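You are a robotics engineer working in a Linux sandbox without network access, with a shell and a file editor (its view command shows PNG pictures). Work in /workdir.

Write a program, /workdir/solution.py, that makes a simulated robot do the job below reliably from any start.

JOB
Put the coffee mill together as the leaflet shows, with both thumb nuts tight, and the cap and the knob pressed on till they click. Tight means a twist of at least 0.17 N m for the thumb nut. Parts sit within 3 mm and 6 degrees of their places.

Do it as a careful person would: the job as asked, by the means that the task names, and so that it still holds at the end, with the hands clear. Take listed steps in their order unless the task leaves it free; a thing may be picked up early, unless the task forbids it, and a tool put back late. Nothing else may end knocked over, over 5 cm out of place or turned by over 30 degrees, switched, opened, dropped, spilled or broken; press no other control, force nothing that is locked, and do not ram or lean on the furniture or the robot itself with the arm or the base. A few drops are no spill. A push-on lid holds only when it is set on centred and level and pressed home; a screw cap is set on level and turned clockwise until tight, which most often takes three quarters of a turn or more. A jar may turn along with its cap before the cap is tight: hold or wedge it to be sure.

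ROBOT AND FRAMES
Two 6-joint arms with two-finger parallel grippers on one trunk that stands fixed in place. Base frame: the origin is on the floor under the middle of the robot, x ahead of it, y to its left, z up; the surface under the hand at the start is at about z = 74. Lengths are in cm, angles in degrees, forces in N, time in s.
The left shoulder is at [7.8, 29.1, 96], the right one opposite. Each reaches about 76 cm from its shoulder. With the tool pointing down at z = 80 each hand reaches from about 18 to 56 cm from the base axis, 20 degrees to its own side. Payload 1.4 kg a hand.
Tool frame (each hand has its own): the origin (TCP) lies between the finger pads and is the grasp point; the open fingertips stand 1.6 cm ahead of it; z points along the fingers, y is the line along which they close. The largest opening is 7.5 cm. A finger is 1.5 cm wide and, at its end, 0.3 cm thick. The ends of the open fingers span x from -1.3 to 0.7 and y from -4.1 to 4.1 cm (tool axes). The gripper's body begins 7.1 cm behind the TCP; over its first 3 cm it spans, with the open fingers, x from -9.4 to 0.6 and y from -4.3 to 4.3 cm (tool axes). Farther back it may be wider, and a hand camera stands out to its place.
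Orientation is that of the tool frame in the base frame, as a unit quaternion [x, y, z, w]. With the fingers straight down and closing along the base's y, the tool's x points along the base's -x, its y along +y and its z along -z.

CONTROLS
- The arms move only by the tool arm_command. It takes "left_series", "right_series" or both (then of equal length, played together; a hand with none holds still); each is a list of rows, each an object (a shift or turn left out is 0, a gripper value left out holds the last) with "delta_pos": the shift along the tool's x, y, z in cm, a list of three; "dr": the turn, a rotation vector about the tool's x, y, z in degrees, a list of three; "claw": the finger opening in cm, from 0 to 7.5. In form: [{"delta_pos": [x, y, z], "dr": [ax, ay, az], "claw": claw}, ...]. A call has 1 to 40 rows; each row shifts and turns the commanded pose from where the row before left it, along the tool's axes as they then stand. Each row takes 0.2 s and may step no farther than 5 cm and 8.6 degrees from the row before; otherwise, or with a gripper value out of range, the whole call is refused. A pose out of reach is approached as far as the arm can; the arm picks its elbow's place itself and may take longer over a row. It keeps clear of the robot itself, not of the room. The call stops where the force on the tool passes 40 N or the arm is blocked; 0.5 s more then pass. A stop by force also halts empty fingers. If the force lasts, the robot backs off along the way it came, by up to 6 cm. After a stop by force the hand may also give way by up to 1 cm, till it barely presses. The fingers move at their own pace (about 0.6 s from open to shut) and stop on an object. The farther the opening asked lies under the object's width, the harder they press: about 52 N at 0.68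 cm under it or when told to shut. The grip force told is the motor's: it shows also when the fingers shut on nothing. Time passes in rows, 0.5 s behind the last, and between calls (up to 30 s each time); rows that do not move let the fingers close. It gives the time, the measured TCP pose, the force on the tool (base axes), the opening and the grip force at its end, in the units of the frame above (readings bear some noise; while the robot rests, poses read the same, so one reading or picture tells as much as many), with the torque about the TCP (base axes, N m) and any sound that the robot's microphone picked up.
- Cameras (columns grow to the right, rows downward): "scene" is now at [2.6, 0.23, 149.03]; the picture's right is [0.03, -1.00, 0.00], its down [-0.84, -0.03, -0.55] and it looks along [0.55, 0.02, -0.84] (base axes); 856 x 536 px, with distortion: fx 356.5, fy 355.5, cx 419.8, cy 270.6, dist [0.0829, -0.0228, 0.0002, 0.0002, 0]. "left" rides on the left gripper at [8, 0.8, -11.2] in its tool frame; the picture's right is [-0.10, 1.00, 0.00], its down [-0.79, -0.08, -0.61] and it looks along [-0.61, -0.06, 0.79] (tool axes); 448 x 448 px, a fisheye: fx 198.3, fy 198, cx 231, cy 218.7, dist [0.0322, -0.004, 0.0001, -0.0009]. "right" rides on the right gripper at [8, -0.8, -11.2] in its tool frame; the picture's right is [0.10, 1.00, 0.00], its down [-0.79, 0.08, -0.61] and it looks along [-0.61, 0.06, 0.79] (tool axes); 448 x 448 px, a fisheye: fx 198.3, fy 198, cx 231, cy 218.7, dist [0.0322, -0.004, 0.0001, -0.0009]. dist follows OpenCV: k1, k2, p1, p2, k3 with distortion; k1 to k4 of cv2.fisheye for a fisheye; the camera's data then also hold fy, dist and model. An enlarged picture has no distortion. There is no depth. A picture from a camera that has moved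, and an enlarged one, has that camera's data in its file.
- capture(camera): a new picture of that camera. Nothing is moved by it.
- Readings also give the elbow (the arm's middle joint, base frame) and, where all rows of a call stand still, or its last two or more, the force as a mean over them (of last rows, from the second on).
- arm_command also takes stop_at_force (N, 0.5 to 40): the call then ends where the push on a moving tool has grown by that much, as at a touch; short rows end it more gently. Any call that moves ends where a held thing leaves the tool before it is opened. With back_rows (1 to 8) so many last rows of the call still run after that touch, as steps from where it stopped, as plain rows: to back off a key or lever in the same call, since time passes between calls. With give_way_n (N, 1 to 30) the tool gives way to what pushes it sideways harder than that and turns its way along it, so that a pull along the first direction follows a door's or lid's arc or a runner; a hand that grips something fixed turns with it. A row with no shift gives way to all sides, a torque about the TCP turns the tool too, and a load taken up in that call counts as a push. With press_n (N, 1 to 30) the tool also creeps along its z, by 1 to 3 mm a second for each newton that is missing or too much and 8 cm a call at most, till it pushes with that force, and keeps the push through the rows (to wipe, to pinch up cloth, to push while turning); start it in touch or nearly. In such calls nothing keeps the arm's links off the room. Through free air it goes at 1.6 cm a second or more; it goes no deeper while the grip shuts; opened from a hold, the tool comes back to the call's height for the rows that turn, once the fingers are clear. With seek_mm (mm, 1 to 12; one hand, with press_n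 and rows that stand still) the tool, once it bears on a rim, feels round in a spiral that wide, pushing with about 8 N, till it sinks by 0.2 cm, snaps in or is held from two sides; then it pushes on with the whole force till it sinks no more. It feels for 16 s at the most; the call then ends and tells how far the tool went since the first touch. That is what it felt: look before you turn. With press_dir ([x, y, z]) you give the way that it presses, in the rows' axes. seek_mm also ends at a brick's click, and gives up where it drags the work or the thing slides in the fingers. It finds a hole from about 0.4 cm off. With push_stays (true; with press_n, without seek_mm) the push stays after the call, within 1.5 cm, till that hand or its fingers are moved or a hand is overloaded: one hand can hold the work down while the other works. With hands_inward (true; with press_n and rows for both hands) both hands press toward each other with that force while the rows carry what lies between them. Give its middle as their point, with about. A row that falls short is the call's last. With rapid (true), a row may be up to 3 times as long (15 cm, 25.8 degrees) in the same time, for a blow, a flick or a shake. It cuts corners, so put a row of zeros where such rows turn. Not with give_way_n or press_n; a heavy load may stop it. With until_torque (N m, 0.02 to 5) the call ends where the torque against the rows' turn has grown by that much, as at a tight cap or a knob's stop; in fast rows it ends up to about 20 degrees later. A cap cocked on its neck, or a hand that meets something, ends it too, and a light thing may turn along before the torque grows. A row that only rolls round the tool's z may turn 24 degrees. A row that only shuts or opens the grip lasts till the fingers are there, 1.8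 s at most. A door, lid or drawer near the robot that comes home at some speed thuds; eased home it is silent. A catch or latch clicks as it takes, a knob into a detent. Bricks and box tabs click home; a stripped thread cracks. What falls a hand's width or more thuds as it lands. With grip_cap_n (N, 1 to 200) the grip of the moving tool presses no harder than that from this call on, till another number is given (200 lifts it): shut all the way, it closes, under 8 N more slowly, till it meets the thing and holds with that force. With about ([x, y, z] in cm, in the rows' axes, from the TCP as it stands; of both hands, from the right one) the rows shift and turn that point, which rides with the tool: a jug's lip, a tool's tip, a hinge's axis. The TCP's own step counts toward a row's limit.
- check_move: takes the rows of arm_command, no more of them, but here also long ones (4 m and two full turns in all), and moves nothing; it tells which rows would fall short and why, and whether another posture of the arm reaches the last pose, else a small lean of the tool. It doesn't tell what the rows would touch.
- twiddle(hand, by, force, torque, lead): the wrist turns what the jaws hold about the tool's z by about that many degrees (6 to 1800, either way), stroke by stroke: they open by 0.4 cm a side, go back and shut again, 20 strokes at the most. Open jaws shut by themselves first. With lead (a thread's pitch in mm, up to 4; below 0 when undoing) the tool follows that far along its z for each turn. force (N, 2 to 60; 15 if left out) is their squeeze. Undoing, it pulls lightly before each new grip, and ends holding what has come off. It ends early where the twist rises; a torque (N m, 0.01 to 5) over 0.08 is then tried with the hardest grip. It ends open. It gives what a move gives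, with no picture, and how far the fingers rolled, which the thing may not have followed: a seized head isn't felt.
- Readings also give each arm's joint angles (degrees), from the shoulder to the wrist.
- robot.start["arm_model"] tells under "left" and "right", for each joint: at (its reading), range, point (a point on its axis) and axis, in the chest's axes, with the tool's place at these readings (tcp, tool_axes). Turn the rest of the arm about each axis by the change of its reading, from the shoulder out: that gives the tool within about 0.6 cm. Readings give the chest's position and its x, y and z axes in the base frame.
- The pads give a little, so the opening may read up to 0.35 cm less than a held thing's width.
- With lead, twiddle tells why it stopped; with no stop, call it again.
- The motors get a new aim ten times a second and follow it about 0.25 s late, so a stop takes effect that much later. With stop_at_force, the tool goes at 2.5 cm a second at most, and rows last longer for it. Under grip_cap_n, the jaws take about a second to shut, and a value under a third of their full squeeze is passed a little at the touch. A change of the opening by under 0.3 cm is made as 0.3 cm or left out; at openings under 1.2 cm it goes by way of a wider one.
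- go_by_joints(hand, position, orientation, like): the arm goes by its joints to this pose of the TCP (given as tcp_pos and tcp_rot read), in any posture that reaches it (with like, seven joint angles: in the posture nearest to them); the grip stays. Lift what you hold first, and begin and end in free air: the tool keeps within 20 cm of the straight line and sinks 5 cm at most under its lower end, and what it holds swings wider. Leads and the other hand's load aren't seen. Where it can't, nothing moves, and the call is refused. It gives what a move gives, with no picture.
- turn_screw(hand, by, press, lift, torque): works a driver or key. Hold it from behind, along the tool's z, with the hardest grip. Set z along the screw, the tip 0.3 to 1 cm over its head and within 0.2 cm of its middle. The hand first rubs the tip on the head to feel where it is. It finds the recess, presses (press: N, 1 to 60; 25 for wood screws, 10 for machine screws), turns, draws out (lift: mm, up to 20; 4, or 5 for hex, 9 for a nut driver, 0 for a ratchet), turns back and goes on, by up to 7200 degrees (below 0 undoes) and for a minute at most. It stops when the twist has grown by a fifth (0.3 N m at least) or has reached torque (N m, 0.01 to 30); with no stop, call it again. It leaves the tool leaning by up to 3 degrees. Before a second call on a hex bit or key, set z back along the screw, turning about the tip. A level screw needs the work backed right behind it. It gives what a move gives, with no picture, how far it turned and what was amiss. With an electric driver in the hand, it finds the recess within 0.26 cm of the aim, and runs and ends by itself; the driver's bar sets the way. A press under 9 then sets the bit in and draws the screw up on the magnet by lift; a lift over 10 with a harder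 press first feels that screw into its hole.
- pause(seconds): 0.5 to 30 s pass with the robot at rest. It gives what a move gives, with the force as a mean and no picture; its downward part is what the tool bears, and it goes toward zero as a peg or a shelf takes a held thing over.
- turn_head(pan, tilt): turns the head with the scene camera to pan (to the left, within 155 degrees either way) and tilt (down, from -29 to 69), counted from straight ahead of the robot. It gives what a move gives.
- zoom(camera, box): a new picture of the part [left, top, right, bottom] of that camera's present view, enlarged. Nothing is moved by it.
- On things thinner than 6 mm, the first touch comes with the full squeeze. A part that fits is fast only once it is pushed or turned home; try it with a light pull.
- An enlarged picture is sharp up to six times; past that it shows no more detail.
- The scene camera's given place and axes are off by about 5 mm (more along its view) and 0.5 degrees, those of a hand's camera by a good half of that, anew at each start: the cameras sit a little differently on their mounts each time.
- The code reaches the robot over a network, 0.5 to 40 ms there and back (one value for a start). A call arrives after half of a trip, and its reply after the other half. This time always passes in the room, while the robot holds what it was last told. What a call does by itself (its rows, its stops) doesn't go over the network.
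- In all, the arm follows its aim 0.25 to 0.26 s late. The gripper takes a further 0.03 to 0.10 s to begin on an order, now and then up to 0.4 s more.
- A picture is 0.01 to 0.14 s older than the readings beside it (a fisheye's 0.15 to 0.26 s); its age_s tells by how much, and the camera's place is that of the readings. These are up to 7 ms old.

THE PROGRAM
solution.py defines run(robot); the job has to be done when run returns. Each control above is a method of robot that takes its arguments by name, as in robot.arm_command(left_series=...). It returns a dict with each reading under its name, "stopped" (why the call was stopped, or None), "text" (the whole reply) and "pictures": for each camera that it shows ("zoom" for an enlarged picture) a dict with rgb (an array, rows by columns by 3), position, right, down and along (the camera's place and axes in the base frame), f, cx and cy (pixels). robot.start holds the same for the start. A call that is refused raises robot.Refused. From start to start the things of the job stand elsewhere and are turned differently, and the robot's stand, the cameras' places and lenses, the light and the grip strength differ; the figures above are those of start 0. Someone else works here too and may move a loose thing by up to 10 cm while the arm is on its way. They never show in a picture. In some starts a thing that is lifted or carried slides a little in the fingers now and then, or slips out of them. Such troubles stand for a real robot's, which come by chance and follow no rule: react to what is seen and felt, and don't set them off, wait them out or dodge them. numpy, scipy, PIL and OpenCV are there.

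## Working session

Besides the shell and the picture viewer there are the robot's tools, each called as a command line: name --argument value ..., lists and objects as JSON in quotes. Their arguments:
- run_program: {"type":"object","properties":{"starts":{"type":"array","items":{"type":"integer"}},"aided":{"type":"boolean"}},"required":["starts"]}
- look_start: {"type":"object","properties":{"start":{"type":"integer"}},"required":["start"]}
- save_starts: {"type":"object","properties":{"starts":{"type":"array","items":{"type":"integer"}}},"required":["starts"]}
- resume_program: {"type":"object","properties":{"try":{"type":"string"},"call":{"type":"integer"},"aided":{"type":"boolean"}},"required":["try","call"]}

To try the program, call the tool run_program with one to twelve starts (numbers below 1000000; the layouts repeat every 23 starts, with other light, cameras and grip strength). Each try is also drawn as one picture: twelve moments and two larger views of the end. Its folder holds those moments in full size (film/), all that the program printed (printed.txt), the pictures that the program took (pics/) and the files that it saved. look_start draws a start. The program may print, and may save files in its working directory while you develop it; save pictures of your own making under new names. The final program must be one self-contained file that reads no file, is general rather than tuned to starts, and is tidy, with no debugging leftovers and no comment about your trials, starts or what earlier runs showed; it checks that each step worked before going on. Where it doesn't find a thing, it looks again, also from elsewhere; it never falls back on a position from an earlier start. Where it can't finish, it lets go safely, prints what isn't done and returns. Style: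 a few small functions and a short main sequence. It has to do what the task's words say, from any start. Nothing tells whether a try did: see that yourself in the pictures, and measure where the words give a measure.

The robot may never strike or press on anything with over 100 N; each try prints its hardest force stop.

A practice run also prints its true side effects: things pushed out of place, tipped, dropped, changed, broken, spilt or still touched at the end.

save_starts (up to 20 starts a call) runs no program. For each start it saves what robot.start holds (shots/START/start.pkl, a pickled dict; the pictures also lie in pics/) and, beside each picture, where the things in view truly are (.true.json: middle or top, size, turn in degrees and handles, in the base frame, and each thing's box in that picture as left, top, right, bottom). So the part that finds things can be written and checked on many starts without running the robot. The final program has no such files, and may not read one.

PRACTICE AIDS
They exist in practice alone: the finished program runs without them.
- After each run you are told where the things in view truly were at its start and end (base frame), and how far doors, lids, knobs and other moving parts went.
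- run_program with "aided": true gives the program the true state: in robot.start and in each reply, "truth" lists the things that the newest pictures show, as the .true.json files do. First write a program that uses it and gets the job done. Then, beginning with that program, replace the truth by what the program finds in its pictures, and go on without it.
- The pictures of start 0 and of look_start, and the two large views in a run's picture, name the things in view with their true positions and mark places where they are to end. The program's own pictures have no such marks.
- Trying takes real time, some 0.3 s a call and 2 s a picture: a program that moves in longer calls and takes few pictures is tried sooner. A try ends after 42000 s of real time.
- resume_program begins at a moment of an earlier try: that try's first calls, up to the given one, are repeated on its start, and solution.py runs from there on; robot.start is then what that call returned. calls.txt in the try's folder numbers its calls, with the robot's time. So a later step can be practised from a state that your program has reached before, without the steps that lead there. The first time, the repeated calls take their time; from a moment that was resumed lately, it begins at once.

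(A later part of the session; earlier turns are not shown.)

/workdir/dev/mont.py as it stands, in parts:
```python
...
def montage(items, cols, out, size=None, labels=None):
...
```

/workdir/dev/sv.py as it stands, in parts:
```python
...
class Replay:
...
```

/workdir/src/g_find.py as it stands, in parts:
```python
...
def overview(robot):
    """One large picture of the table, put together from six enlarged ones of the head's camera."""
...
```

```bash
cd /workdir && cat src/f_plan.py src/h_bench.py
```

```text
# ---------------------------------------------------------------- how each part is gripped, and where it goes

ROUND = range(0, 360, 15)
LEANS = (0, 10, 20, 28, 35, 41, 46, 50, 56)


@dataclass
class Grip:
    pose: np.ndarray  # of the tool, in the part's frame
    width: float
    dislike: float


def grip_pose(point, heading, lean):
    """The tool with the lowest edge of its fingertips level with a point, and their faces about it."""
    slant = np.sin(np.radians(lean))
    return shift(*point) @ turn(z=heading) @ hand_pose([0.8 * slant - 0.15, 0, 0.6 * slant], 0, lean)


def grips(point, width, headings=ROUND, dislike=0, leans=LEANS):
    return [Grip(grip_pose(point, heading, lean), width, dislike + abs(lean - 20) / 3) for heading in headings for lean in leans]


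GRIPS = {
    "case": grips((0, 0, DECK - 1.5), 3.2),
    "shaft": grips((0, 0, 9.2), 0.89),
    "ring": grips((0, 0, 1.8), 4.03),
    "hopper": grips((0, 0, 3.2), 1.9, (-30, -15, 0, 15, 30, 150, 165, 180, 195, 210))
    + [grip for end in (0, 180) for angle in (-40, -20, 20, 40)
       for grip in grips(carry(turn(z=end + angle), (3.44, 0, 3.4)), 0.31, [end + angle - 90 * np.sign(angle)], 25)],
    "nut": grips((0, 0, 0.45), 2.35),
    "lid": grips((0, 0, 0.95), 2.4),
    "spacer": grips((0, 0, 0.12), 1.8),
    "crank": grips((0, 0, 0.15), 1.78, (0, 180)) + grips((8.21, 0, 1.1), 0.58, dislike=25),
    "cap": grips((0, 0, 0.2), 1.57),
    "knob": grips((0, 0, 1.7), 2.9),
    "drawer": grips((0, -4.1, 1.1), 6.29, [90], -3, LEANS[4:]) + grips((0, 0, 1.6), 5.49, (90, 270), 10)
    + grips((0, 5.9, 2), 0.33, (0, 180), 25, LEANS[:5]),
}


@dataclass
class Seat:
    base: str  # the part that it goes on
    places: list  # in the base's frame
    turns: range  # in which it looks the same
    way: float  # how far it slides to get there
    drop: float = 0  # how far it sinks when it is let go
    twist: float = 0  # by which its turn is tried either way when it does not go on
    axes: np.ndarray = field(default_factory=shift)  # in which it slides down z

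    def before(self, distance):
        return shift(*self.axes[:3, 2] * distance)


PIN = 8.21
SHUT = -2.13
SEATS = {
    "shaft": Seat("case", [shift(z=5.4)], ROUND[::6], 4.3),
    "ring": Seat("case", [shift(z=8.15)], ROUND, 10.65, drop=0.25),
    "hopper": Seat("case", [shift(z=DECK) @ turn(z=45)], ROUND[::12], 9.1, twist=1.5),
    "nut": Seat("case", [shift(5, 5, 10.7), shift(-5, -5, 10.7)], ROUND, 0.8),
    "lid": Seat("case", [shift(z=13.92)], ROUND, 4.9),
    "spacer": Seat("case", [shift(z=15.62)], ROUND, 3.2),
    "crank": Seat("shaft", [shift(z=11.23)], ROUND[:1], 2.2, twist=12),
    "cap": Seat("case", [shift(z=18)], ROUND, 0.8),
    "knob": Seat("crank", [shift(PIN, 0, 1.08)], ROUND, 1),
    "drawer": Seat("case", [shift(0, SHUT - 3, 1.38)], ROUND[:1], 7, drop=0.25, axes=turn(x=90)),
}

# ---------------------------------------------------------------- choosing poses that suit the arms

BODY = np.c_[corners(GRIPPER), np.ones(len(GRIPPER) * 8)].T
STAND_FRONT, STAND_TOP = 16, 86
ENOUGH = 6


def comfort(side, poses):
    """What an arm has to spare at tool poses: degrees at its joints, or fifths of a cm from the table and the stand."""
    q = joints(side, poses)
    spare = np.minimum((q - LOWEST) * [1, 1, 0.5, 1, 1, 1], HIGHEST - q).min(-1)
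    x, z = poses[..., 0, :] @ BODY, poses[..., 2, :] @ BODY
    return np.minimum(spare, 5 * np.minimum(z - TABLE, np.maximum(x - STAND_FRONT, z - STAND_TOP)).min(-1))


def comforts(side, ways, kind):
    """The least comfort along each of a part's ways (rows) in each of its grips (columns)."""
    return comfort(side, np.array(ways)[:, :, None] @ np.array([grip.pose for grip in GRIPS[kind]])).min(1)


def room(side, q, hand, points):
    """How far an arm, with these blocks for its hand, stays from the points."""
    frames = joint_frames(side, q)
    return min(clearance(blocks, frames[k], points) for blocks, k in ((GRIPPER + hand, 6), (WRIST_SHAPE, 3), (FOREARM_SHAPE, 2)))


def free(side, poses, width, points):
    """Whether an arm keeps clear of the points at these tool poses; its fingertips may come close from above."""
    tips, roots = fingers(width)[::2], fingers(width)[1::2]
    return all(room(side, joints(side, pose), roots, points) > 0.5 and clearance(tips, shift(z=0.7) @ pose, points) > 0.3
               for pose in poses)


def best_way(ways, width, points, least=ENOUGH):
    """The arm and the number of the most comfortable way (a row of tool poses) that is free; or None."""
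    choices = [(spare, side, k) for side in SHOULDER for k, spare in enumerate(comfort(side, ways).min(1)) if spare > least]
    return next(((side, k) for _, side, k in sorted(choices, reverse=True) if free(side, ways[k], width, points)), None)


def opening(grip):
    return min(grip.width + 1.5, 7.5)


def hover(kind, grip):
    """How far the tool has to rise from a grip for its fingertips to be above the part."""
    return SURFACE[kind][:, 2].max() - carry(grip.pose, (0.6, 0, 1.6))[2] + 0.5


def plan_carry(thing, ways, points, least=ENOUGH):
    """The arm, the grip and the number of the way that suit best to pick a thing up and put it in; or None."""
    choices, blocked = [], set()
    for side in SHOULDER:
        picks, puts = comforts(side, [[thing.pose]], thing.kind), comforts(side, ways, thing.kind)
        values = np.minimum(picks, puts).clip(0, 25) + (picks + puts) / 20 - [grip.dislike for grip in GRIPS[thing.kind]]
        choices += [(values[k, n], side, n, k) for k, n in np.argwhere(np.minimum(picks, puts) > least)]
    for _, side, n, k in sorted(choices, reverse=True):
        grip = GRIPS[thing.kind][n]
        lifts = [shift(z=z) @ thing.pose @ grip.pose for z in (0, hover(thing.kind, grip) + 2)]
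        if (side, n) in blocked or not free(side, lifts, opening(grip) + 0.6, points):
            blocked.add((side, n))
        elif free(side, np.array(ways[k]) @ grip.pose, grip.width + 0.8, points):
            return side, grip, k


def pickable(thing, others):
    return plan_carry(thing, [[thing.pose]], points_of(others, thing), 1) is not None


def plan_stopover(thing, ways, others, mill, barred, table):
    """A spot, in no other part's way, from which a part can go one of its ways onto a mill; and the plan to get it there."""
    spots = np.array([standing(x, y, angle) for x in range(26, 62, 3) for y in range(-42, 43, 3) for angle in ROUND[::2]
                      if table.margin([x, y]) > 2])
    outlines = np.array([carry(spot, corners(thing.model)[::3])[:, :2] for spot in spots])
    gaps = KDTree(points_of([*others, mill, *barred])[:, :2]).query(outlines, distance_upper_bound=6)[0]
    gaps = np.minimum(gaps, table.margin(outlines)).min(1).clip(0, 6)
    spots, gaps = spots[gaps > 2], gaps[gaps > 2]
    there, dislike = {side: comforts(side, spots[:, None], thing.kind) for side in SHOULDER}, [g.dislike for g in GRIPS[thing.kind]]
    values = 3 * gaps - 0.2 * norm(spots[:, :3, 3] - place(thing.pose), axis=1)
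    for ends in [[thing.pose]], ways:
        both = np.array([np.minimum(there[side], comforts(side, ends, thing.kind).max(0)) for side in SHOULDER])
        values += np.where(both > 0, both.clip(0, 20) - dislike, -999).max((0, 2))
    later = [mill] + [other for other in others if other.kind != "case"]
    waiting = [other for other in later if other.kind in SEATS and pickable(other, later)]
    for spot in spots[[k for k in np.argsort(-values) if values[k] > -500][:700:7]]:
        moved = Thing(thing.kind, spot)
        if plan_carry(moved, ways, points_of(later)) and all(pickable(other, [moved, *later]) for other in waiting):
            plan = plan_carry(thing, [[spot]], points_of(others)) or plan_carry(thing, [[spot]], points_of(others), 1)
            if plan:
                return spot, plan
    raise Trouble(f"no arm can bring the {thing.kind} to its place")


# ---------------------------------------------------------------- ways through free air


def raised(side, q, hand, level):
    """A posture like this one, with the hand's blocks above a level if the arm reaches that high."""
    pose = tool_pose(side, q)
    rise = level - carry(pose, corners(GRIPPER + hand))[:, 2].min()
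    return q if rise <= 0 else joints(side, shift(z=rise) @ pose).clip(LOWEST + 4, HIGHEST - 4)


def through(side, postures):
    """A smooth row of postures that passes close by the given ones."""
    fine = np.vstack([np.linspace(start, end, 6) for start, end in zip(postures, postures[1:])])
    tips = np.array([place(tool_pose(side, q)) for q in fine])
    rows = np.r_[0, np.cumsum(np.maximum(np.abs(np.diff(fine, axis=0)).max(1) / 6, norm(np.diff(tips, axis=0), axis=1) / 3.5))]
    times = np.linspace(0, rows[-1], int(rows[-1]) + 2)
    path = np.pad(np.transpose([np.interp(times, rows, angles) for angles in fine.T]), ((1, 1), (0, 0)), "edge")
    return ndimage.convolve1d(path, [0.3, 0.4, 0.3], 0)


def route(side, start, goal, hand, points):
    """The postures from one to another: up, round at the shorter reach, and down, as high as is needed to keep clear."""
    def spare(q):
        x, _, z = carry(tool_pose(side, q), outermost).T
        return min(room(side, q, hand, points), z.min() - TABLE, np.maximum(x - STAND_FRONT, z - STAND_TOP).min())

    outermost, best, least = corners(GRIPPER + hand), None, np.inf
    for level in TABLE + np.arange(3, 34, 3):
        up, down = raised(side, start, hand, level), raised(side, goal, hand, level)
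        inner = min(up, down, key=lambda q: norm((place(tool_pose(side, q)) - SHOULDER[side])[:2]))
        swing = [np.r_[q[0], inner[1:4], q[4:]] for q in (up, down) if abs(up[0] - down[0]) > 25]
        path = through(side, [start, up, *swing, down, goal])
        if len(path) < least:
            spares = np.array([spare(q) for q in path])
            cost = len(path) + 8 * np.sum((3 - spares)**2)
            if cost < least and spares.min() > min(spares[0], spares[-1], 1) - 0.2:
                best, least = path, cost
    if best is None:
        raise Trouble(f"the {side} arm finds no free way")
    return best


def viewpoint(side, target, aside, lean, reach):
    """A tool pose high over the table, within a reach of the shoulder, from which the hand's camera sees a point."""
    away, heading = norm(target[:2] - SHOULDER[side][:2]), outward(side, target)
    swing = np.clip(heading - aside * 0.15, -100, 100)
    poses = np.array([hand_pose(carry(standing(*SHOULDER[side][:2], swing), (out, 0, target[2] - TABLE + 9)), heading + aside, lean)
                      for out in np.arange(max(min(reach, away - 6), 30), 15, -2)])
    return poses[np.argmax(comfort(side, poses) > ENOUGH + 4)]


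# ---------------------------------------------------------------- choosing where to build the mill


def seated(kind):
    """A part as it is to sit on the case."""
    if kind == "case":
        return Thing(kind, np.eye(4))
    return Thing(kind, seated(SEATS[kind].base).pose @ SEATS[kind].places[0])


def mill_before(kind, site):
    """The mill as it will stand at a site when a part's turn has come."""
    return Thing("case", site, [seated(earlier) for earlier in list(SEATS)[:list(SEATS).index(kind)]])


def open_places(mill, kind):
    """The places for a kind of part that are still empty."""
    taken = [place(part.pose) for part in mill.parts if part.kind == kind]
    return sorted(SEATS[kind].places, key=lambda spot: sum(norm(place(spot) - at) for at in taken))[len(taken):]


def ways_in(kind, base, places):
    """For each of the places on a base, and each turn: a part's pose when it is home, and before it slides there."""
    seat = SEATS[kind]
    return np.array([[base @ seat.before(distance) @ spot @ turn(z=angle) for distance in (0, seat.way + 1.5)]
                     for spot in places for angle in seat.turns])


def clear_of(poses, width, *kinds):
    """Which of these tool poses, in the case's frame, keep the hand clear of some of the mill's parts."""
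    hand, points = fingers(width) + GRIPPER, np.vstack([seated(kind).points for kind in kinds])
    points = points[points[:, 2] > DECK + 1]
    return np.reshape([clearance(hand, pose, points) > 0.6 for pose in poses.reshape(-1, 4, 4)], poses.shape[:-2])


STROKES = np.array([[grip_pose((0, 0, 0.4), -heading, lean) for heading in range(0, 360, 10)] for lean in (20, 10, 30, 0, 40)])
STROKE_FREE = clear_of(shift(5, 5, 10) @ STROKES, 3.3, "shaft", "hopper")
PINCHES = np.array([[hand_pose((PIN, 0, 2), heading, 90) @ turn(z=roll) @ shift(0.4, 0, 1.3 - back) for back in (0, 4.5)]
                    for roll in (90, -90) for heading in range(40, 321, 10)])
PINCHES = PINCHES[clear_of(seated("crank").pose @ PINCHES, 7, "case", "hopper", "lid", "shaft", "cap").all(1)]
PUSHES = np.array([[hand_pose((0, SHUT - 6.06 - out, 3.2), heading, lean) @ shift(0.55) for out in (0, 4.5)]
                   for heading in (90, 75, 105, 60, 120) for lean in (42, 38)])
DRAWER_LANE = box((-3.5, 3.5), (-21, -6), (0, 6))


def stroke_lengths(side, nuts):
    """For a nut, or many, whose -x -y side is the shaft's: the degrees that a stroke can turn from each of its starts."""
    usable = (comfort(side, nuts[..., None, None, :, :] @ shift(z=2) @ STROKES) > ENOUGH) & STROKE_FREE
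    return 10 * (np.cumprod([np.roll(usable, -k, -1) for k in range(19)], 0, np.int8).sum(0) - 1)


def workable(site, points, least):
    """Whether every step can be done on a mill that stands there, among these points that stay."""
    def held(kind):
        ways = ways_in(kind, site @ seated(SEATS[kind].base).pose, SEATS[kind].places)[:2]
        usual = np.array([grip.pose for grip in GRIPS[kind] if grip.dislike < 8])
        return (ways[:, None] @ usual[:, None]).reshape(-1, 2, 4, 4), GRIPS[kind][0].width + 1

    return clearance(DRAWER_LANE, site, points) > 1 and all(
        best_way(*work, points, least)
        for work in [(site @ PUSHES, 1), (site @ seated("crank").pose @ PINCHES, 7), *map(held, ("drawer", "crank", "hopper", "knob"))])


def swept(case, spot, thing):
    """How far a thing stays from the case while that slides to a spot and turns there."""
    points = thing.points[::7]
    points = points[points[:, 2] < TABLE + DECK + 2]
    stops = np.linspace(0, 1, 10)[:, None, None] * carry(inv(case.pose), [*spot, TABLE])
    sliding = np.abs(carry(inv(case.pose), points) - stops[1:])[..., :2].max(-1).min() - 6.8
    return min(sliding, norm(points[:, :2] - spot, axis=1).min() - 9.6)


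def choose_site(case, loose, fixed, table):
    """The workable pose of the case that costs the least time for sliding it, clearing its way and turning the nuts."""
    stuck = [thing for thing in loose if thing.kind == "shaft" or not pickable(thing, [case, *loose, *fixed])]
    sites, costs = [standing(*place(case.pose)[:2], yaw(case.pose))], [0]
    for spot in itertools.product(range(32, 58, 2), range(-44, 24, 2)):
        if table.margin(spot) > 8.5 and all(swept(case, spot, thing) > 1.5 for thing in fixed + stuck):
            extra = sum(swept(case, spot, thing) < 1.5 or norm(SHOULDER[nearer(thing)][:2] - spot) > 56 for thing in loose)
            for angle in range(0, 360, 10):
                if max(comfort(side, standing(*spot, angle) @ PUSHES).min(1).max() for side in SHOULDER) > ENOUGH:
                    sites.append(standing(*spot, angle))
                    costs.append(40 + 40 * extra + norm(gap(case.pose, sites[-1]) * [4, 4, 0, 0, 0, 0.6], 1))
    for half in 0, 180:
        nuts = np.array(sites) @ turn(z=half) @ SEATS["nut"].places[0]
        costs += 15000 / (np.max([stroke_lengths(side, nuts).max((1, 2)) for side in SHOULDER], 0) - 30).clip(1)
    shaft = next(thing for thing in loose if thing.kind == "shaft")
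    for least, k in itertools.product((ENOUGH + 6, ENOUGH + 2), np.argsort(costs)):
        if costs[k] < 3000 and workable(sites[k], points_of(fixed), least):
            if plan_carry(shaft, ways_in("shaft", sites[k], SEATS["shaft"].places), Thing("case", sites[k]).points):
                return sites[k]
    raise Trouble("there is no place on the table where the arms can build the mill")


def nearer(thing):
    return "left" if thing.pose[1, 3] > 0 else "right"


def slide_way(start, site):
    slid = nudged(start, gap(start, site) * [1, 1, 0, 0, 0, 0])
    return np.array([start, *line(start, slid, 1), *line(slid, site, 2)])


def plan_slide(case, site, points):
    """The arm and the grip that slide and turn the case farthest towards the site, and the poses that it passes."""
    way, choices = slide_way(case.pose, site), []
    for side in SHOULDER:
        for grip, spare in zip(GRIPS["case"], np.minimum.accumulate(comforts(side, way[:, None], "case")).T):
            if spare[1] > 2:
                count = np.sum(spare >= min(spare[1], ENOUGH))
                choices.append((3 * count + min(spare[count - 1], 20) - grip.dislike, side, grip, way[:count]))
    for _, side, grip, poses in sorted(choices, key=lambda choice: -choice[0]):
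        if free(side, poses[::2] @ grip.pose, grip.width, around(points[points[:, 2] > TABLE + 5], 1)):
            return side, grip, poses
    raise Trouble("no arm can move the case")


# ---------------------------------------------------------------- getting about, picking up and putting down

PARKED = {side: tool_pose(side, [swing, -35, 125, 55, 0, 0]) for side, swing in (("left", 80), ("right", -80))}
ON_TABLE = np.array([0.6, 0.6, 0.03, 0.1, 0.1, 4])


class Bench:
    """The two arms, and what is known of the mill, the loose parts and the things that are to stay."""

    def __init__(self, robot):
        self.robot, self.arms = robot, {side: Arm(robot, side) for side in SHOULDER}
        self.mill, self.loose, self.fixed, self.table = None, [], [], None

    @property
    def things(self):
        return [self.mill, *self.loose, *self.fixed] if self.mill else []

    def points(self, *left_out):
        return points_of(self.things, *left_out)

    def near(self, arm, thing=None):
        """The shapes that may hide a thing from an arm's camera."""
        return [shape for other in self.things if other is not thing and norm(gap(other.pose, arm.pose)[:2]) < 22
                for shape in other.shapes]

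    def travel(self, arm, goal, claw=None, above=TABLE):
        hand = fingers(arm.width if claw is None else claw)
        if arm.load:
            own = corners(arm.load.model)
            hand += posed(box(*zip(own.min(0), own.max(0))), arm.load.pose)
        path = route(arm.side, arm.angles, raised(arm.side, joints(arm.side, goal), hand, above), hand, self.points())
        if arm.play(np.r_[path, path[-1:], path[-1:]] + arm.sag, claw=claw)["stopped"]:
            raise Trouble(f"the {arm.side} arm met something on its way")

    def park(self, *arms):
        for arm in arms:
            if norm(gap(arm.pose, PARKED[arm.side])[:3]) > 4:
                self.travel(arm, PARKED[arm.side])

    def use(self, side):
        """One arm, with the other one out of its way."""
        self.park(*(arm for arm in self.arms.values() if arm.side != side))
        return self.arms[side]

    def watch_mill(self, arm):
        focus = corners(self.mill.shapes)
        if arm.pose[2, 3] > TABLE + DECK and self.mill.parts:
            focus = focus[focus[:, 2] > TABLE + DECK - 2]
        arm.watch(self.mill, self.near(arm, self.mill), focus)

    def view_mill(self, arm, aside=0, lean=20, reach=50):
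        self.travel(arm, viewpoint(arm.side, top_of(self.mill), aside, lean, reach), claw=7.5)
        self.watch_mill(arm)

    def approach(self, arm, pose, claw=None):
        """Brings the tool to a pose in the mill's frame, and looks at the mill from above it first."""
        arm.expect(ON_TABLE * [0.5, 0.5, 1, 1, 1, 0.3])
        for level in top_of(self.mill)[2] + 1.5, TABLE:
            if norm(gap(arm.pose, self.mill.pose @ pose)[:3]) > 2:
                self.travel(arm, self.mill.pose @ pose, claw, level)
                self.watch_mill(arm)
                claw = None
        if claw is not None:
            arm.grip(claw)


def top_of(thing):
    return np.r_[place(thing.pose)[:2], thing.points[:, 2].max()]


def reach_for(bench, arm, thing, grip, claw, height):
    """Brings the hand to a height over its grip on a thing that stands on the table, by two looks at the thing."""
    bench.travel(arm, shift(z=height + 3) @ thing.pose @ grip.pose, claw)
    arm.expect(ON_TABLE + np.array([0, 0, 0, 1, 1, 0]) * (thing.kind == "shaft"))
    arm.watch(thing, bench.near(arm, thing), corners(thing.shapes))
    arm.settle(shift(z=height) @ thing.pose @ grip.pose, 0.2)
    arm.watch(thing, bench.near(arm, thing), corners(thing.shapes))
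    if norm(gap(arm.pose, thing.pose @ grip.pose)[:2]) > 0.25:
        arm.ease(shift(z=height) @ thing.pose @ grip.pose)


def reach_down(arm, thing, grip):
    arm.ease(thing.pose @ grip.pose)
    miss = norm(gap(arm.pose, thing.pose @ grip.pose)[:3])
    if miss > 0.55:
        raise Trouble(f"the fingers did not get down to the {thing.kind}")
    if miss > 0.18:
        arm.settle(thing.pose @ grip.pose, 0.15)


def pick_up(bench, arm, thing, grip, errand=None):
    reach_for(bench, arm, thing, grip, opening(grip), hover(thing.kind, grip))
    with arm.leaving(np.array([0, 0, 2.5])):
        reach_down(arm, thing, grip)
        held = inv(arm.pose) @ thing.pose
        arm.grip(0)
        if arm.width < 0.03 or abs(arm.width + 0.15 - grip.width) > 0.4:
            raise Trouble(f"the fingers did not close on the {thing.kind}")
        bench.loose.remove(thing)
        arm.hold(Thing(thing.kind, held), thing.pose, errand)
    arm.see_load(bench.near(arm))


def put_down(bench, arm, spot):
    def tool(height):
        return shift(z=height) @ spot @ inv(arm.load.pose)

    bench.travel(arm, tool(3.5))
    arm.see_load(bench.near(arm))
    arm.settle(tool(1.3), 0.15)
    with arm.leaving(np.array([0, 0, 4])):
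        arm.ease(tool(-0.2))
        bench.loose.append(Thing(arm.load.kind, spot))
        arm.let_go()


def put_back(bench):
    for arm in bench.arms.values():
        if arm.load:
            put_down(bench, arm, arm.origin)


def stop_over(bench, thing, site, barred=()):
    """Moves a part to a spot from which it can go onto a mill at the site; first, if need be, a part in its way."""
    others, seat = [other for other in bench.things if other is not thing], SEATS[thing.kind]
    if not pickable(thing, others):
        for other in bench.loose:
            if pickable(other, bench.things) and pickable(thing, [rest for rest in others if rest is not other]):
                return stop_over(bench, other, site, barred)
        raise Trouble(f"no arm can pick up the {thing.kind}")
    ways = ways_in(thing.kind, site @ seated(seat.base).pose, open_places(bench.mill, thing.kind))
    spot, (side, grip, _) = plan_stopover(thing, ways, others, mill_before(thing.kind, site), barred, bench.table)
    pick_up(bench, bench.use(side), thing, grip)
    put_down(bench, bench.arms[side], spot)
```

```bash
cd /workdir && cat src/i_steps.py src/j_main.py; cat dev/stub.py dev/sv.py dev/lay.py
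```

```text
# ---------------------------------------------------------------- setting the case where the arms can work on it


def learn_arms(bench):
    """Learns each arm's errors from three looks at the case."""
    for side in SHOULDER:
        arm = bench.use(side)
        bench.travel(arm, viewpoint(side, top_of(bench.mill), 0, 10, 30), claw=7.5)
        arm.find_fingers()
        arm.expect(ON_TABLE)
        for view in (0, 10, 30), (-30, 20, 55), (30, 30, 55):
            bench.view_mill(arm, *view)


def clear_site(bench, site):
    """Takes away the parts that the case would push along, or that the mill would put out of reach."""
    case, moves = bench.mill, not at_site(bench.mill, site)
    track = [Thing("case", pose) for pose in slide_way(case.pose, site)[::4]]
    for thing in [thing for thing in bench.loose if thing.kind != "shaft"]:
        in_way = moves and swept(case, place(site)[:2], thing) < 1.5
        if (in_way or not pickable(thing, [mill_before(thing.kind, site)])) and pickable(thing, bench.things):
            stop_over(bench, thing, site, track)


def at_site(case, site):
    return norm(gap(case.pose, site) * [1, 1, 0, 0, 0, 0.3]) < 1.2


def set_case(bench):
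    """Slides the case to its site, with the fingers spread in its bore."""
    put_back(bench)
    case, site = bench.mill, choose_site(bench.mill, bench.loose, bench.fixed, bench.table)
    clear_site(bench, site)
    for _ in range(7):
        if at_site(case, site):
            return
        side, grip, way = plan_slide(case, site, bench.points(case))
        arm = bench.use(side)
        reach_for(bench, arm, case, grip, 0.5, 3)
        with arm.leaving(np.array([0, 0, 3])):
            reach_down(arm, case, grip)
            arm.grip(4.5)
            arm.follow(way @ grip.pose, force=(0, 0, 5))
            arm.play(shaken([arm.posture(way[-1] @ grip.pose, (0, 0, 5))] * 6, 1.5, 0))
            slid = arm.pose @ inv(grip.pose)
            case.pose = standing(*place(slid)[:2], yaw(slid))
            arm.follow([arm.pose])
        arm.expect(ON_TABLE)
        bench.watch_mill(arm)
    raise Trouble("the case does not follow the hand")


# ---------------------------------------------------------------- fitting the parts

SPOTS = np.mgrid[-0.45:0.46:0.03, -0.45:0.46:0.03].reshape(2, -1).T


def feel_for_hole(arm, tool, where, push, twist):
    """Pecks at the likeliest spots, one after the other, till the load sinks in."""
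    level, odds, spot = where()[2], np.exp(-0.5 * (norm(SPOTS, axis=1) / 0.13)**2), np.zeros(2)
    for k in range(16):
        for tried in spot, where()[:2]:
            odds *= 1 - 0.5 * np.exp(-0.5 * (norm(SPOTS - tried, axis=1) / 0.08)**2)
        spot, angle = SPOTS[odds.argmax()], twist * (k % 3 - 1) * (k > 2)
        up = arm.posture(tool(*where()[:2], level + 0.5))
        down = [arm.posture(tool(*spot, level + height, angle)) for height in np.linspace(0.35, 0, 8)]
        pressed = [arm.posture(tool(*spot, level, angle), push * share) for share in (0.3, 0.6, *[1] * 6)]
        arm.play([up, up] + shaken(down, 0.9, 0.5) + shaken(pressed, 0.7, 0))
        if where()[2] < level - 0.25:
            return
    raise Trouble(f"the {arm.load.kind} does not go on")


def slide_home(arm, home, axes, seat):
    """Slides the load down the z of the axes to its home in short steps; where it is held up, it feels for the hole."""
    def tool(x, y, z, twist=0):
        return shift(*axes @ [x, y, z]) @ home @ turn(z=twist) @ inv(arm.load.pose)

    def where():
        return gap(home, arm.pose @ arm.load.pose)[:3] @ axes

    aside = np.zeros(2)
    for _ in range(15):
        aim = max(where()[2] - min(0.55 + seat.way / 4, 2), -0.15)
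        arm.ease(tool(*aside, aim))
        if where()[2] > aim + 0.55:
            feel_for_hole(arm, tool, where, -2 * axes[:, 2], seat.twist)
            aside = where()[:2]
        elif aim < 0:
            return
    raise Trouble(f"the {arm.load.kind} does not go home")


def check_seated(bench, arm, part, tilting=0.5):
    """Looks whether a part sits on the mill where it should, and gives its pose there."""
    rest = Thing("case", bench.mill.pose, [other for other in bench.mill.parts if other is not part])
    thing = Thing(part.kind, rest.pose @ part.pose)
    seen = arm.see(thing, [0.1, 0.1, 0.1, tilting, tilting, 2], rest.shapes + arm.hand(), corners(thing.shapes))
    sight = place(seen) - place(arm.pose @ arm.mount)
    if norm(np.cross(gap(thing.pose, seen)[:3], sight / norm(sight))) > 0.35 or tilt(inv(thing.pose) @ seen) > 10:
        raise Trouble(f"the {part.kind} does not sit right")
    return inv(rest.pose) @ seen


def put_on(bench, arm):
    """Fits the load to the mill."""
    mill, part, seat = bench.mill, Thing(arm.load.kind, arm.errand), SEATS[arm.load.kind]

    def tool(distance):
        return seat.before(distance) @ part.pose @ inv(arm.load.pose)

    bench.approach(arm, tool(seat.way + 2.5))
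    arm.settle(mill.pose @ tool(seat.way + 1), 0.2)
    arm.see_load(mill.shapes)
    bench.watch_mill(arm)
    if part.kind == "knob":
        crank = mill.part("crank")
        seen = check_seated(bench, arm, crank, 2)
        part.pose, crank.pose = seen @ inv(crank.pose) @ part.pose, seen
    arm.settle(mill.pose @ tool(seat.way + 0.3))
    axes = (mill.pose @ seat.axes)[:3, :3]
    with arm.leaving(1.5 * axes[:, 2]):
        slide_home(arm, mill.pose @ part.pose, axes, seat)
        arm.let_go()
        part.pose = shift(z=-seat.drop) @ part.pose
        mill.parts.append(part)
    seen = check_seated(bench, arm, part, 3 if part.kind == "crank" else 0.5)
    if part.kind == "crank":
        part.pose = seen


def fit(bench, kind, count=1):
    """Brings a loose part to its seat, by a stop on the table if one arm cannot do that in one grip."""
    mill = bench.mill
    if sum(part.kind == kind for part in mill.parts) >= count:
        return
    for arm in bench.arms.values():
        if arm.load and arm.errand is not None:
            return put_on(bench, arm)
    put_back(bench)
    base = mill.part("crank") if kind == "knob" else seated(SEATS[kind].base)
    ways = ways_in(kind, base.pose, open_places(mill, kind))
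    for least in ENOUGH, 2, 2, 2:
        things = [thing for thing in bench.loose if thing.kind == kind]
        for thing in things:
            plan = plan_carry(thing, mill.pose @ ways, bench.points(thing), least)
            if plan:
                side, grip, k = plan
                pick_up(bench, bench.use(side), thing, grip, ways[k, 0])
                return put_on(bench, bench.arms[side])
        stop_over(bench, things[0], mill.pose)
    raise Trouble(f"no arm can bring the {kind} to its place")


# ---------------------------------------------------------------- making the parts fast

TIGHT = 0.33  # N m as read, with the wrist's friction in it
WIND_UP = 0.025  # N m for each degree that the hand turns on at a tight nut
NUT_HOME, PITCH = 10.06, 0.1


def screw_down(arm, nut, stroke, length):
    """Whole strokes while the nut is still high on its stud; then short turns, with a reading of the twist after each."""
    angle, twists = 0, [0]
    arm.grip(0)
    while twists[-1] < TIGHT and min(twists[-3:]) < 0.75 * TIGHT:
        if angle >= length:
            arm.follow([stroke(angle)])
            arm.follow([stroke(max(back, 0)) for back in np.arange(angle, -16, -8)], claw=3.3)
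            arm.grip(0)
            angle = 0
        to_go = (nut.pose[2, 3] - NUT_HOME) / PITCH * 360
        if not 1.9 < arm.width < 2.6 or to_go < -2500:
            raise Trouble("the nut does not follow the fingers")
        step = min(length - angle, max(to_go - 450, (TIGHT + 0.05 - max(twists[-1], 0.05)) / WIND_UP))
        reply = arm.follow([stroke(on) for on in np.linspace(angle, angle + step, int(step / 8) + 2)[1:]], force=(0, 0, -4))
        twists.append(reply[arm.side + "_wrist_torque"][2])
        angle, nut.pose = angle + step, shift(z=-PITCH * step / 360) @ nut.pose
    arm.follow([arm.pose])


def tighten(bench):
    """Screws the last nut down."""
    def stroke(angle):
        return mill.pose @ stud @ turn(z=-angle) @ STROKES[lean, first]

    mill, nut = bench.mill, bench.mill.part("nut")
    stud = turn(z=bearing(place(nut.pose)) - 45) @ shift(5, 5, NUT_HOME + 0.05)
    lengths = np.array([stroke_lengths(side, mill.pose @ stud) for side in SHOULDER])
    (side, lean, first), length = np.unravel_index(lengths.argmax(), lengths.shape), lengths.max()
    if length < 20:
        raise Trouble("no arm gets at the nut")
    arm, up = bench.use(list(SHOULDER)[side]), shift(z=2.2)
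    bench.approach(arm, inv(mill.pose) @ up @ stroke(length / 2), claw=3.3)
    for angles in np.arange(length / 2, length, 8), np.arange(length, 0, -8):
        arm.follow([up @ stroke(angle) for angle in angles])
        bench.watch_mill(arm)
    arm.settle(up @ stroke(0), 0.15)
    with arm.leaving(np.array([0, 0, 1])):
        arm.ease(stroke(0))
        screw_down(arm, nut, stroke, length)
    nut.pose = shift(*place(nut.pose)[:2], NUT_HOME)
    arm.expect(ON_TABLE)
    bench.watch_mill(arm)
    check_seated(bench, arm, nut)


def press_cap(bench):
    """Presses on top of the cap with the shut fingers, harder and harder till it snaps."""
    mill, top = bench.mill, corners(bench.mill.part("cap").shapes)[:, 2].max()
    ways = np.array([[hand_pose((0, 0, top + height), heading, lean) @ shift(-0.626) for height in (-0.1, 0.4, 2)]
                     for heading in ROUND for lean in (20, 28, 35, 41)])
    arm, (touch, close, above) = choose_way(bench, ways, 0.3)
    bench.approach(arm, above, claw=0.25)
    arm.settle(mill.pose @ above, 0.2)
    bench.watch_mill(arm)
    arm.settle(mill.pose @ close)
    arm.heard.clear()
    with arm.leaving(np.array([0, 0, 2.5])):
        arm.ease(mill.pose @ touch)
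        start = arm.pose
        for force in range(3, 37, 3):
            arm.follow([start] * 2, force=(0, 0, -force))
            if arm.heard & CLICKS:
                return
    raise Trouble("the cap did not click")


CLICKS = {"snap", "click"}


def choose_way(bench, ways, width):
    """The arm for, and the best of, some ways that are given in the mill's frame."""
    choice = best_way(bench.mill.pose @ ways, width, bench.points(bench.mill), 1)
    if not choice:
        raise Trouble("no arm gets at the mill")
    return bench.use(choice[0]), ways[choice[1]]


def press_knob(bench):
    """Pinches the knob and the crank together; a push from above would lever the cap off."""
    mill, crank = bench.mill, bench.mill.part("crank")
    level = seated("crank").pose @ turn(z=yaw(crank.pose))
    arm, (pinch, before) = choose_way(bench, level @ PINCHES, 7)
    bench.approach(arm, before, claw=7.2)
    arm.settle(mill.pose @ before, 0.15)
    arm.heard.clear()
    with arm.leaving(-arm.pose[:3, 2]):
        arm.ease(mill.pose @ pinch)
        for force in 6, 12, 18, 25, 35, 50:
            arm.grip(0, force)
            if arm.heard & CLICKS:
                break
        if abs(arm.width - 4.25) > 0.3:
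            raise Trouble("the knob did not go home")
        if abs(yaw(crank.pose)) > 1.5:
            arm.move(mill.pose @ turn(z=-yaw(crank.pose)) @ pinch, 0.2)
        arm.grip(7.2)


def shut_drawer(bench):
    """Pushes the drawer home by its knob."""
    mill, drawer = bench.mill, bench.mill.part("drawer")
    arm, (shut, before) = choose_way(bench, PUSHES, 0.4)
    bench.approach(arm, before, claw=0.4)
    arm.settle(mill.pose @ before, 0.15)
    with arm.leaving(carry(turn(z=yaw(mill.pose)), (0, -0.5, 0.3))):
        arm.ease(mill.pose @ shift(y=0.5) @ shut)
        drawer.pose = shift(0, SHUT, drawer.pose[2, 3])
    bench.watch_mill(arm)
    check_seated(bench, arm, drawer)


# ---------------------------------------------------------------- the job

STEPS = [
    ("looking the case over", learn_arms), ("setting the case within reach", set_case),
    ("the shaft", fit, "shaft"), ("the ring burr", fit, "ring"), ("the hopper", fit, "hopper"),
    ("the first nut", fit, "nut"), ("tightening it", tighten), ("the second nut", fit, "nut", 2), ("tightening it", tighten),
    ("the lid", fit, "lid"), ("the spacer", fit, "spacer"), ("the crank", fit, "crank"),
    ("the cap", fit, "cap"), ("pressing it on", press_cap), ("the knob", fit, "knob"), ("pressing it on", press_knob),
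    ("the drawer", fit, "drawer"), ("shutting it", shut_drawer),
]


def attempt(bench, step, *details):
    """Does a step; after trouble it empties the hands, looks at the table anew and tries again."""
    for again in range(4):
        try:
            if again > 1:
                put_back(bench)
            if again or not bench.mill:
                bench.park(*bench.arms.values())
                survey(bench)
            step(bench, *details)
            return True
        except Trouble as trouble:
            print("Trouble:", trouble)
    return False


def run(robot):
    bench = Bench(robot)
    for k, (_, *step) in enumerate(STEPS):
        if not attempt(bench, *step):
            print("Not done:", ", ".join(name for name, *_ in STEPS[k:]))
            break
    bench.park(*bench.arms.values())
# ---- dev only: survey from the truth
LEAF={(56,3):(74,-2,19),(62,0):(75.3,4.3,6),(55,1):(75.5,1.6,7.5),(42,5):(70.4,-15.7,-38),(54,-11):(68.9,-16.8,-1),(42,-28):(66,-26,-6),(58,-2):(71.3,-8.2,0),(51,12):(70,4,8),(55,-4):(69.7,13.1,-5.6),(52,-21):(58.2,-34.9,-35),(57,-24):(70,20,3),(44,-28):(66,-1,5),(56,16):(68,0,0)}
class Table:
    def __init__(s,things,wide=False): s.e=ConvexHull(np.vstack([t.points[:,:2] for t in things]+[[(33,-45),(33,35),(60,-45),(60,35)]]*wide)).equations
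    def margin(s,p): return 2-(np.asarray(p)@s.e[:,:2].T+s.e[:,2]).max(-1)
def survey(b):
    b.robot.capture(camera='scene'); th = true_things(); rg = np.random.default_rng(1)
    case = [t for t in th if t.kind == 'case'][0]; key = min(LEAF, key=lambda k: norm(place(case.pose)[:2] - k))
    if not b.mill:
        b.mill = case; shaft = [t for t in th if t.kind == 'shaft'][0]
        b.fixed = [Thing('holder', shift(z=-1) @ shaft.pose), Thing('leaflet', standing(*LEAF[key]))]; b.table = Table(th, abs(LEAF[key][2]) < 30)
    b.mill.pose = case.pose
    b.loose = [t for t in th if t.kind in SEATS and norm(gap(t.pose, case.pose)[:2]) > 9]
from lay import *
import lay
class Replay:
    def __init__(s,n):
        _,pics=load(f'005_start{n}'); s.scene=pics[0]; s.tiles=pics[1:7]; s.start={'pictures':{'scene':s.scene}}
    def turn_head(s,**k): pass
    def capture(s,**k): return {'pictures':{'scene':s.scene}}
    def zoom(s,camera,box):
        c=(np.add(box[:2],box[2:])/2-[s.scene['cx'],s.scene['cy']])/s.scene['f']
        return {'pictures':{'zoom':min(s.tiles,key=lambda t:norm((np.array([428,268])-[t['cx'],t['cy']])/t['f']-c))}}
import sys,glob,time,json
sys.path.insert(0,'/workdir/dev')
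from load import *
for f in sorted(glob.glob('/workdir/src/[a-z]_*.py')): exec(compile(open(f).read(),f,'exec'))
def true_pose(n, t):
    T = shift(*t['centre'][:2], t['foot_top_z'][0]) @ turn(z=t['yaw'])
    return T @ shift(-4.2) if n == 'crank' else T @ turn(z=45) if n == 'hopper' else T
def layout(s):
    log,pics=load(f'005_start{s}' if s else '010_start0',False); T={}
    for e in (log if s else log[:6]): T.update(truth(e[2]))
    if 'holder' not in T: T['holder']=dict(T['shaft'],foot_top_z=[74,76])
    return [Thing(n.strip('2'),true_pose(n.strip('2'),t)) for n,t in T.items() if n!='leaflet']
class Hull:
    def __init__(s,things,wide=False): s.e=ConvexHull(np.vstack([t.points[:,:2] for t in things]+[[(33,-45),(33,35),(60,-45),(60,35)]]*wide)).equations
    def margin(s,p): return 2-(np.asarray(p)@s.e[:,:2].T+s.e[:,2]).max(-1)
```

```bash
cd /workdir && cat dev/mk.py dev/debug.py dev/load.py dev/mont.py dev/ed.py dev/dry.sh; cat dev/t19.py; ls runs | tail -30 | tr '\n' ' '; ls shots
```

```text
"""mk.py [final] [stub] [stop=K] [resume=RUN:K] [extra=file]: builds solution.py"""
import sys, glob, pickle, base64, zlib
o = dict((a.split('=') + [1])[:2] for a in sys.argv[1:])
s = ''.join(open(f).read() for f in sorted(glob.glob('/workdir/src/[a-z]_*.py')))
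if 'final' not in o:
    if 'stub' in o: s += '\n' + open('/workdir/dev/stub.py').read()
    s += '\n' + open('/workdir/dev/debug.py').read() + f"\nSTOP = {o.get('stop', 99)}\nRESUME = None\nSKIP = [{o.get('skip', '')}]\n"
    if 'resume' in o:
        run, k = o['resume'].split(':'); st = pickle.load(open(glob.glob(f'/workdir/runs/{run}*')[0] + '/states.pkl', 'rb'))[int(k)]
        s += f"RESUME = {k}, pickle.loads(zlib.decompress(base64.b64decode({base64.b64encode(zlib.compress(pickle.dumps(st)))!r})))\n"; print('resume at call', st['call'])
    if 'extra' in o: s += open(o['extra']).read()
open('/workdir/solution.py', 'w').write(s); compile(s, 'solution', 'exec')
# ---- dev only: logging wrappers
import pickle, time, traceback, base64, sys, zlib
np.set_printoptions(suppress=True, precision=2, linewidth=250, floatmode='fixed')
LOG = []
def say(*a):
    LOG.append(f'[{REC.ncalls()} {REC.t:.0f}s] ' + ' '.join(str(x) for x in a))
class Rec:
    def __init__(s, robot):
        s.robot, s.start, s.Refused, s.log, s.npic, s.truth, s.t, s.base = robot, robot.start, robot.Refused, [], 0, {}, 0, 0
        s.keep('start', {}, robot.start)
    def keep(s, name, kw, r):
        e = {k: v for k, v in r.items() if k != 'pictures'}; s.t = r.get('t', s.t)
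        e['pictures'] = {c: {k: v for k, v in p.items() if k != 'rgb'} for c, p in r['pictures'].items()}
        if name != 'start':
            for p in e['pictures'].values():
                p['index'] = s.npic; s.npic += 1
        if r['pictures']: s.last = r.get('truth', [])
        s.log.append((name, kw, e))
        skip = ('t: ', 'tcp_', 'contact_force', 'wrist_torque', 'grip_width', 'grip_force', 'joint angles', 'elbow', 'chest', 'head pan', 'joints allow', 'mean force', 'stops so far')
        if name in ('arm_command', 'go_by_joints'):
            for l in r['text'].split('\n'):
                if l and not any(k in l[:26] for k in skip): say('  >>', l[:170])
    def __getattr__(s, name):
        def call(**kw):
            r = getattr(s.robot, name)(**kw); s.keep(name, kw, r); return r
        return call
    def note(s, what, **kw): s.log.append(('note', dict(what=what, **kw), {'pictures': {}}))
    def ncalls(s): return s.base + sum(1 for e in s.log if e[0] not in ('note', 'start'))
def true_things():
    out = []
    for t in REC.last:
        n = t['name'].split()[-1].replace('burr', 'ring')
        if n not in MODEL or n == 'leaflet': continue
        T = shift(*t['centre'][:2], t['foot_top_z'][0]) @ turn(z=t['yaw'])
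        th = Thing(n, T @ shift(-4.2) if n == 'crank' else T @ turn(z=45) if n == 'hopper' else T); th.tilt = t.get('tilt'); out.append(th)
    return out
def plain(t): return (t.kind, t.pose.copy(), [plain(p) for p in t.parts])
def unplain(t): return Thing(t[0], t[1], [unplain(p) for p in t[2]])
def wrap_fn(name, before=None, after=None, owner=None):
    f = getattr(owner, name) if owner else globals()[name]
    def g(*a, **k):
        if before: before(*a, **k)
        r = f(*a, **k)
        if after: after(r, *a, **k)
        return r
    setattr(owner, name, g) if owner else globals().__setitem__(name, g)
LAST = {}
wrap_fn('refine', after=lambda r, model, pose, pictures, spread, others=(), *a, **k: LAST.update(fit=r, pic=pictures[0], others=others, model=model))
def show():
    pic, fit = LAST['pic'], LAST['fit']; im = (255 * (pic.rgb / 255.)**0.7).astype(np.uint8).copy()
    for u in pic.trace(LAST['model'], fit.pose, LAST['others'], 6)[0]: cv2.circle(im, tuple(np.round(u * 16).astype(int)), 9, (0, 255, 0), -1, cv2.LINE_AA, 4)
    cv2.imwrite(f'v{REC.ncalls():04d}.jpg', im[::-1, ::-1, ::-1], [cv2.IMWRITE_JPEG_QUALITY, 90])
_see = Arm.see
def see(arm, thing, spread, *a, **k):
    try: return _see(arm, thing, spread, *a, **k)
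    finally:
        fit = LAST['fit']; show(); who = sys._getframe(1).f_code.co_name
        REC.note('see', side=arm.side, who=who, thing=plain(thing), fit=fit.pose, share=fit.share, cam=LAST['pic'].pose, tool=arm.pose, width=arm.width, load=arm.load and plain(arm.load), things=[plain(t) for t in BENCH.things], spread=np.array(spread), errors=ERRORS[arm.side].copy(), q=arm.angles.copy())
        say(f'  {who} {arm.side[0]} {thing.kind} {fit.share:.2f}', gap(thing.pose, fit.pose), ERRORS[arm.side].round(1).tolist() if who == 'watch' else '')
Arm.see = see
wrap_fn('find_fingers', after=lambda r, a: (show(), say('fingers', a.side, round(LAST['fit'].share, 2), place(a.mount))), owner=Arm)
wrap_fn('ease', after=lambda r, a, goal: say('    ease', sys._getframe(2).f_code.co_name, gap(goal, a.pose)), owner=Arm)
wrap_fn('grip', after=lambda r, a, *w: say('    grip', w, a.width), owner=Arm)
wrap_fn('pick_up', before=lambda b, a, t, g, *x: say('pick', a.side, t.kind, place(t.pose), 'lean', round(180 - tilt(t.pose @ g.pose)), 'w', g.width, 'q', joints(a.side, t.pose @ g.pose).round()))
wrap_fn('put_down', before=lambda b, a, s: say('put down', place(s), round(yaw(s))))
wrap_fn('choose_site', after=lambda r, *a: say('site', place(r), round(yaw(r))))
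wrap_fn('feel_for_hole', before=lambda a, tool, where, *x: say('  FEEL at', where()), after=lambda r, a, tool, where, *x: say('  found at', where()))
wrap_fn('follow', after=lambda r, a, p, **k: sys._getframe(2).f_code.co_name in ('screw_down', 'wrench', 'press_cap') and 'claw' not in k and say('    follow', len(p), gap(p[-1], a.pose), r[a.side + '_wrist_torque'][2], r[a.side + '_contact_force'], a.width), owner=Arm)
wrap_fn('screw_down', after=lambda r, a, nut, s, l: say('  screwed', l, round(nut.pose[2, 3], 3)))
def tell_truth(*a):
    th = true_things(); case = [t for t in th if t.kind == 'case']
    if case: say('  TRUE case', gap(BENCH.mill.pose, case[0].pose)[[0, 1, 2, 5]], *[f'{t.kind}{place(inv(case[0].pose) @ t.pose).round(1).tolist()}y{yaw(inv(case[0].pose) @ t.pose):.0f}t{t.tilt}' for t in th if t.kind != 'case' and (t.tilt or norm(gap(t.pose, case[0].pose)[:2]) < 9.5)])
wrap_fn('check_seated', after=tell_truth)
def state(bench):
    return dict(call=REC.ncalls(), errors=dict(ERRORS), bench={k: v for k, v in vars(bench).items() if k not in ('robot', 'arms', 'mill', 'loose', 'fixed', 'table')}, mill=plain(bench.mill), loose=[plain(t) for t in bench.loose], fixed=[plain(t) for t in bench.fixed], table=vars(bench.table),
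                arms={s: {k: v for k, v in vars(a).items() if k not in ('robot', 'reply', 'load')} for s, a in bench.arms.items()},
                lens={c: {k: (v if k != 'rgb' else v.shape) for k, v in p.items()} for c, p in REC.start['pictures'].items()})
_attempt, _run, _print, COUNT = attempt, run, print, [0]
def print(*a): say('PRINT', *a); _print(f'[{REC.ncalls()} step {COUNT[0] - 1}]', *a)
def attempt(bench, *step):
    global BENCH
    BENCH = bench; k = COUNT[0]; COUNT[0] += 1
    if RESUME and k < RESUME[0] or k > STOP or k in SKIP: return True
    if RESUME and k == RESUME[0]:
        st = RESUME[1]; ERRORS.update(st['errors']); vars(bench).update(st['bench']); bench.mill, bench.loose, bench.fixed = unplain(st['mill']), [*map(unplain, st['loose'])], [*map(unplain, st['fixed'])]
        bench.table = Table.__new__(Table); vars(bench.table).update(st['table'])
        for s, a in bench.arms.items(): vars(a).update(st['arms'][s])
    say('STEP', k, STEPS[k][0])
    if bench.mill: STATES[k] = state(bench)
    return _attempt(bench, *step)
STATES = {}
def run(robot):
    global REC
    REC = Rec(robot); t0 = time.time()
    if RESUME:
        REC.base = RESUME[1]['call']; REC.start['pictures'] = {c: dict(p, rgb=np.zeros(p['rgb'], np.uint8)) for c, p in RESUME[1]['lens'].items()}
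    try: _run(REC)
    except Exception: print(traceback.format_exc()[-900:])
    finally:
        pickle.dump(REC.log, open('log.pkl', 'wb')); pickle.dump(STATES, open('states.pkl', 'wb')); open('log.txt', 'w').write('\n'.join(LOG) + '\n')
        _print('real', round(time.time() - t0), 'cpu', round(time.process_time()), 'pics', REC.npic, 'feels', sum('FEEL' in l for l in LOG))
import pickle, glob, numpy as np, sys
from PIL import Image
sys.path.insert(0, '/workdir/dev')
from mont import montage
np.set_printoptions(suppress=True, precision=2, linewidth=200)
def load(run, rgb=True):
    d = glob.glob(f'/workdir/runs/{run}')[0]
    log = pickle.load(open(d + '/log.pkl', 'rb'))
    fs = sorted(glob.glob(d + '/pics/*.png'), key=lambda f: int(f.split('/')[-1].split('_')[0]))
    n = sum(len(e[2]['pictures']) for e in log if e[0] != 'start')
    fs = fs[len(fs) - n:]
    pics = []
    for i, (name, kw, r) in enumerate(log):
        if name == 'start': continue
        for c, p in r['pictures'].items():
            p['file'] = fs[p['index']]; p['camera'] = kw.get('camera', c); p['kind'] = name; p['at'] = i; p['truth'] = truth(r)
            if rgb: p['rgb'] = np.array(Image.open(p['file']).convert('RGB'))
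            pics.append(p)
    return log, pics
def truth(r):
    T = {}
    for t in r.get('truth', []):
        n = t['name'].split()[-1].replace('burr', 'ring')
        if n in T: n += '2'
        T[n] = t
    return T
import sys, numpy as np
from PIL import Image, ImageDraw
def montage(items, cols, out, size=None, labels=None):
    ims=[Image.open(i).convert('RGB') if isinstance(i,str) else (Image.fromarray(i) if isinstance(i,np.ndarray) else i) for i in items]
    if size is None: size=ims[0].size
    rows=(len(ims)+cols-1)//cols
    M=Image.new('RGB',(cols*size[0],rows*size[1]))
    for k,im in enumerate(ims):
        s=min(size[0]/im.size[0],size[1]/im.size[1])
        im=im.resize((int(im.size[0]*s),int(im.size[1]*s)),Image.LANCZOS)
        if labels:
            d=ImageDraw.Draw(im); d.rectangle([0,0,7*len(str(labels[k]))+4,12],fill=(0,0,0)); d.text((2,0),str(labels[k]),fill=(255,255,0))
        M.paste(im,((k%cols)*size[0],(k//cols)*size[1]))
    M.save(out)
if __name__=='__main__':
    out,cols,w,h=sys.argv[1],int(sys.argv[2]),int(sys.argv[3]),int(sys.argv[4])
    fs=sys.argv[5:]
    montage(fs,cols,out,(w,h),[ '/'.join(f.split('/')[-3::2])[:-4] for f in fs])
def sub(f,a,b):
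    import glob
    f=glob.glob(f'/workdir/src/{f}*.py')[0] if '/' not in f else f
    s=open(f).read(); assert s.count(a)==1,(f,a,s.count(a)); open(f,'w').write(s.replace(a,b))
def redef(f,start,end,new):
    import glob
    f=glob.glob(f'/workdir/src/{f}*.py')[0] if '/' not in f else f
    s=open(f).read(); a=s.index(start); b=s.index(end,a+1) if end else len(s); open(f,'w').write(s[:a]+new+s[b:])
#!/bin/bash
# dry.sh 'layouts' 'seeds'
cd /workdir/dev; export OMP_NUM_THREADS=1
(timeout 570 python fake.py "list($1)[::2]" "$2" > o1.txt 2>&1 &  timeout 570 python fake.py "list($1)[1::2]" "$2" > o2.txt 2>&1; wait); cat o1.txt o2.txt | cut -c1-300
from sv import *
ims=[]
for n in (3,4,5,9,10,11):
    p=overview(Replay(n)); t=time.time(); v=View(p); im=p.rgb.copy(); im[v.marks==0]//=3; im[v.marks==1]=im[v.marks==1]//2+np.uint8([0,120,0]); ims.append(im[:,250:1770]); print(time.time()-t,len(v.table.sides))
montage(ims,2,'/workdir/tmp/m.png',(760,420))
006_start23 006_start46 007_start0 008_start0 008_start23 009_start0 010_start0 011_start0 012_start0 013_start0 014_start0 015_start0 016_start0 017_start0 018_start0 019_start0 020_start0 021_start0 022_start0 023_start0 024_start4 025_start2 025_start4 025_start6 025_start7 026_start2 027_start2 028_start2 028_start7 029_start7 0
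1
10
11
12
2
23
24
25
3
4
46
47
5
6
7
8
9
```

```bash
cd /workdir/dev && cat > t20.py <<'E'
from sv import *
import pickle
P={}
for n in range(1,13):
    p=overview(Replay(n)); P[n]=dict(rgb=p.rgb,f=p.f,cx=p.centre[0],cy=p.centre[1],pose=p.pose)
pickle.dump(P,open('/workdir/tmp/mosaics.pkl','wb'))
montage([P[n]['rgb'] for n in (4,5,9,11)],1,'/workdir/tmp/m.png',(1010,420))
E
python t20.py
```

```text
(no output)
```

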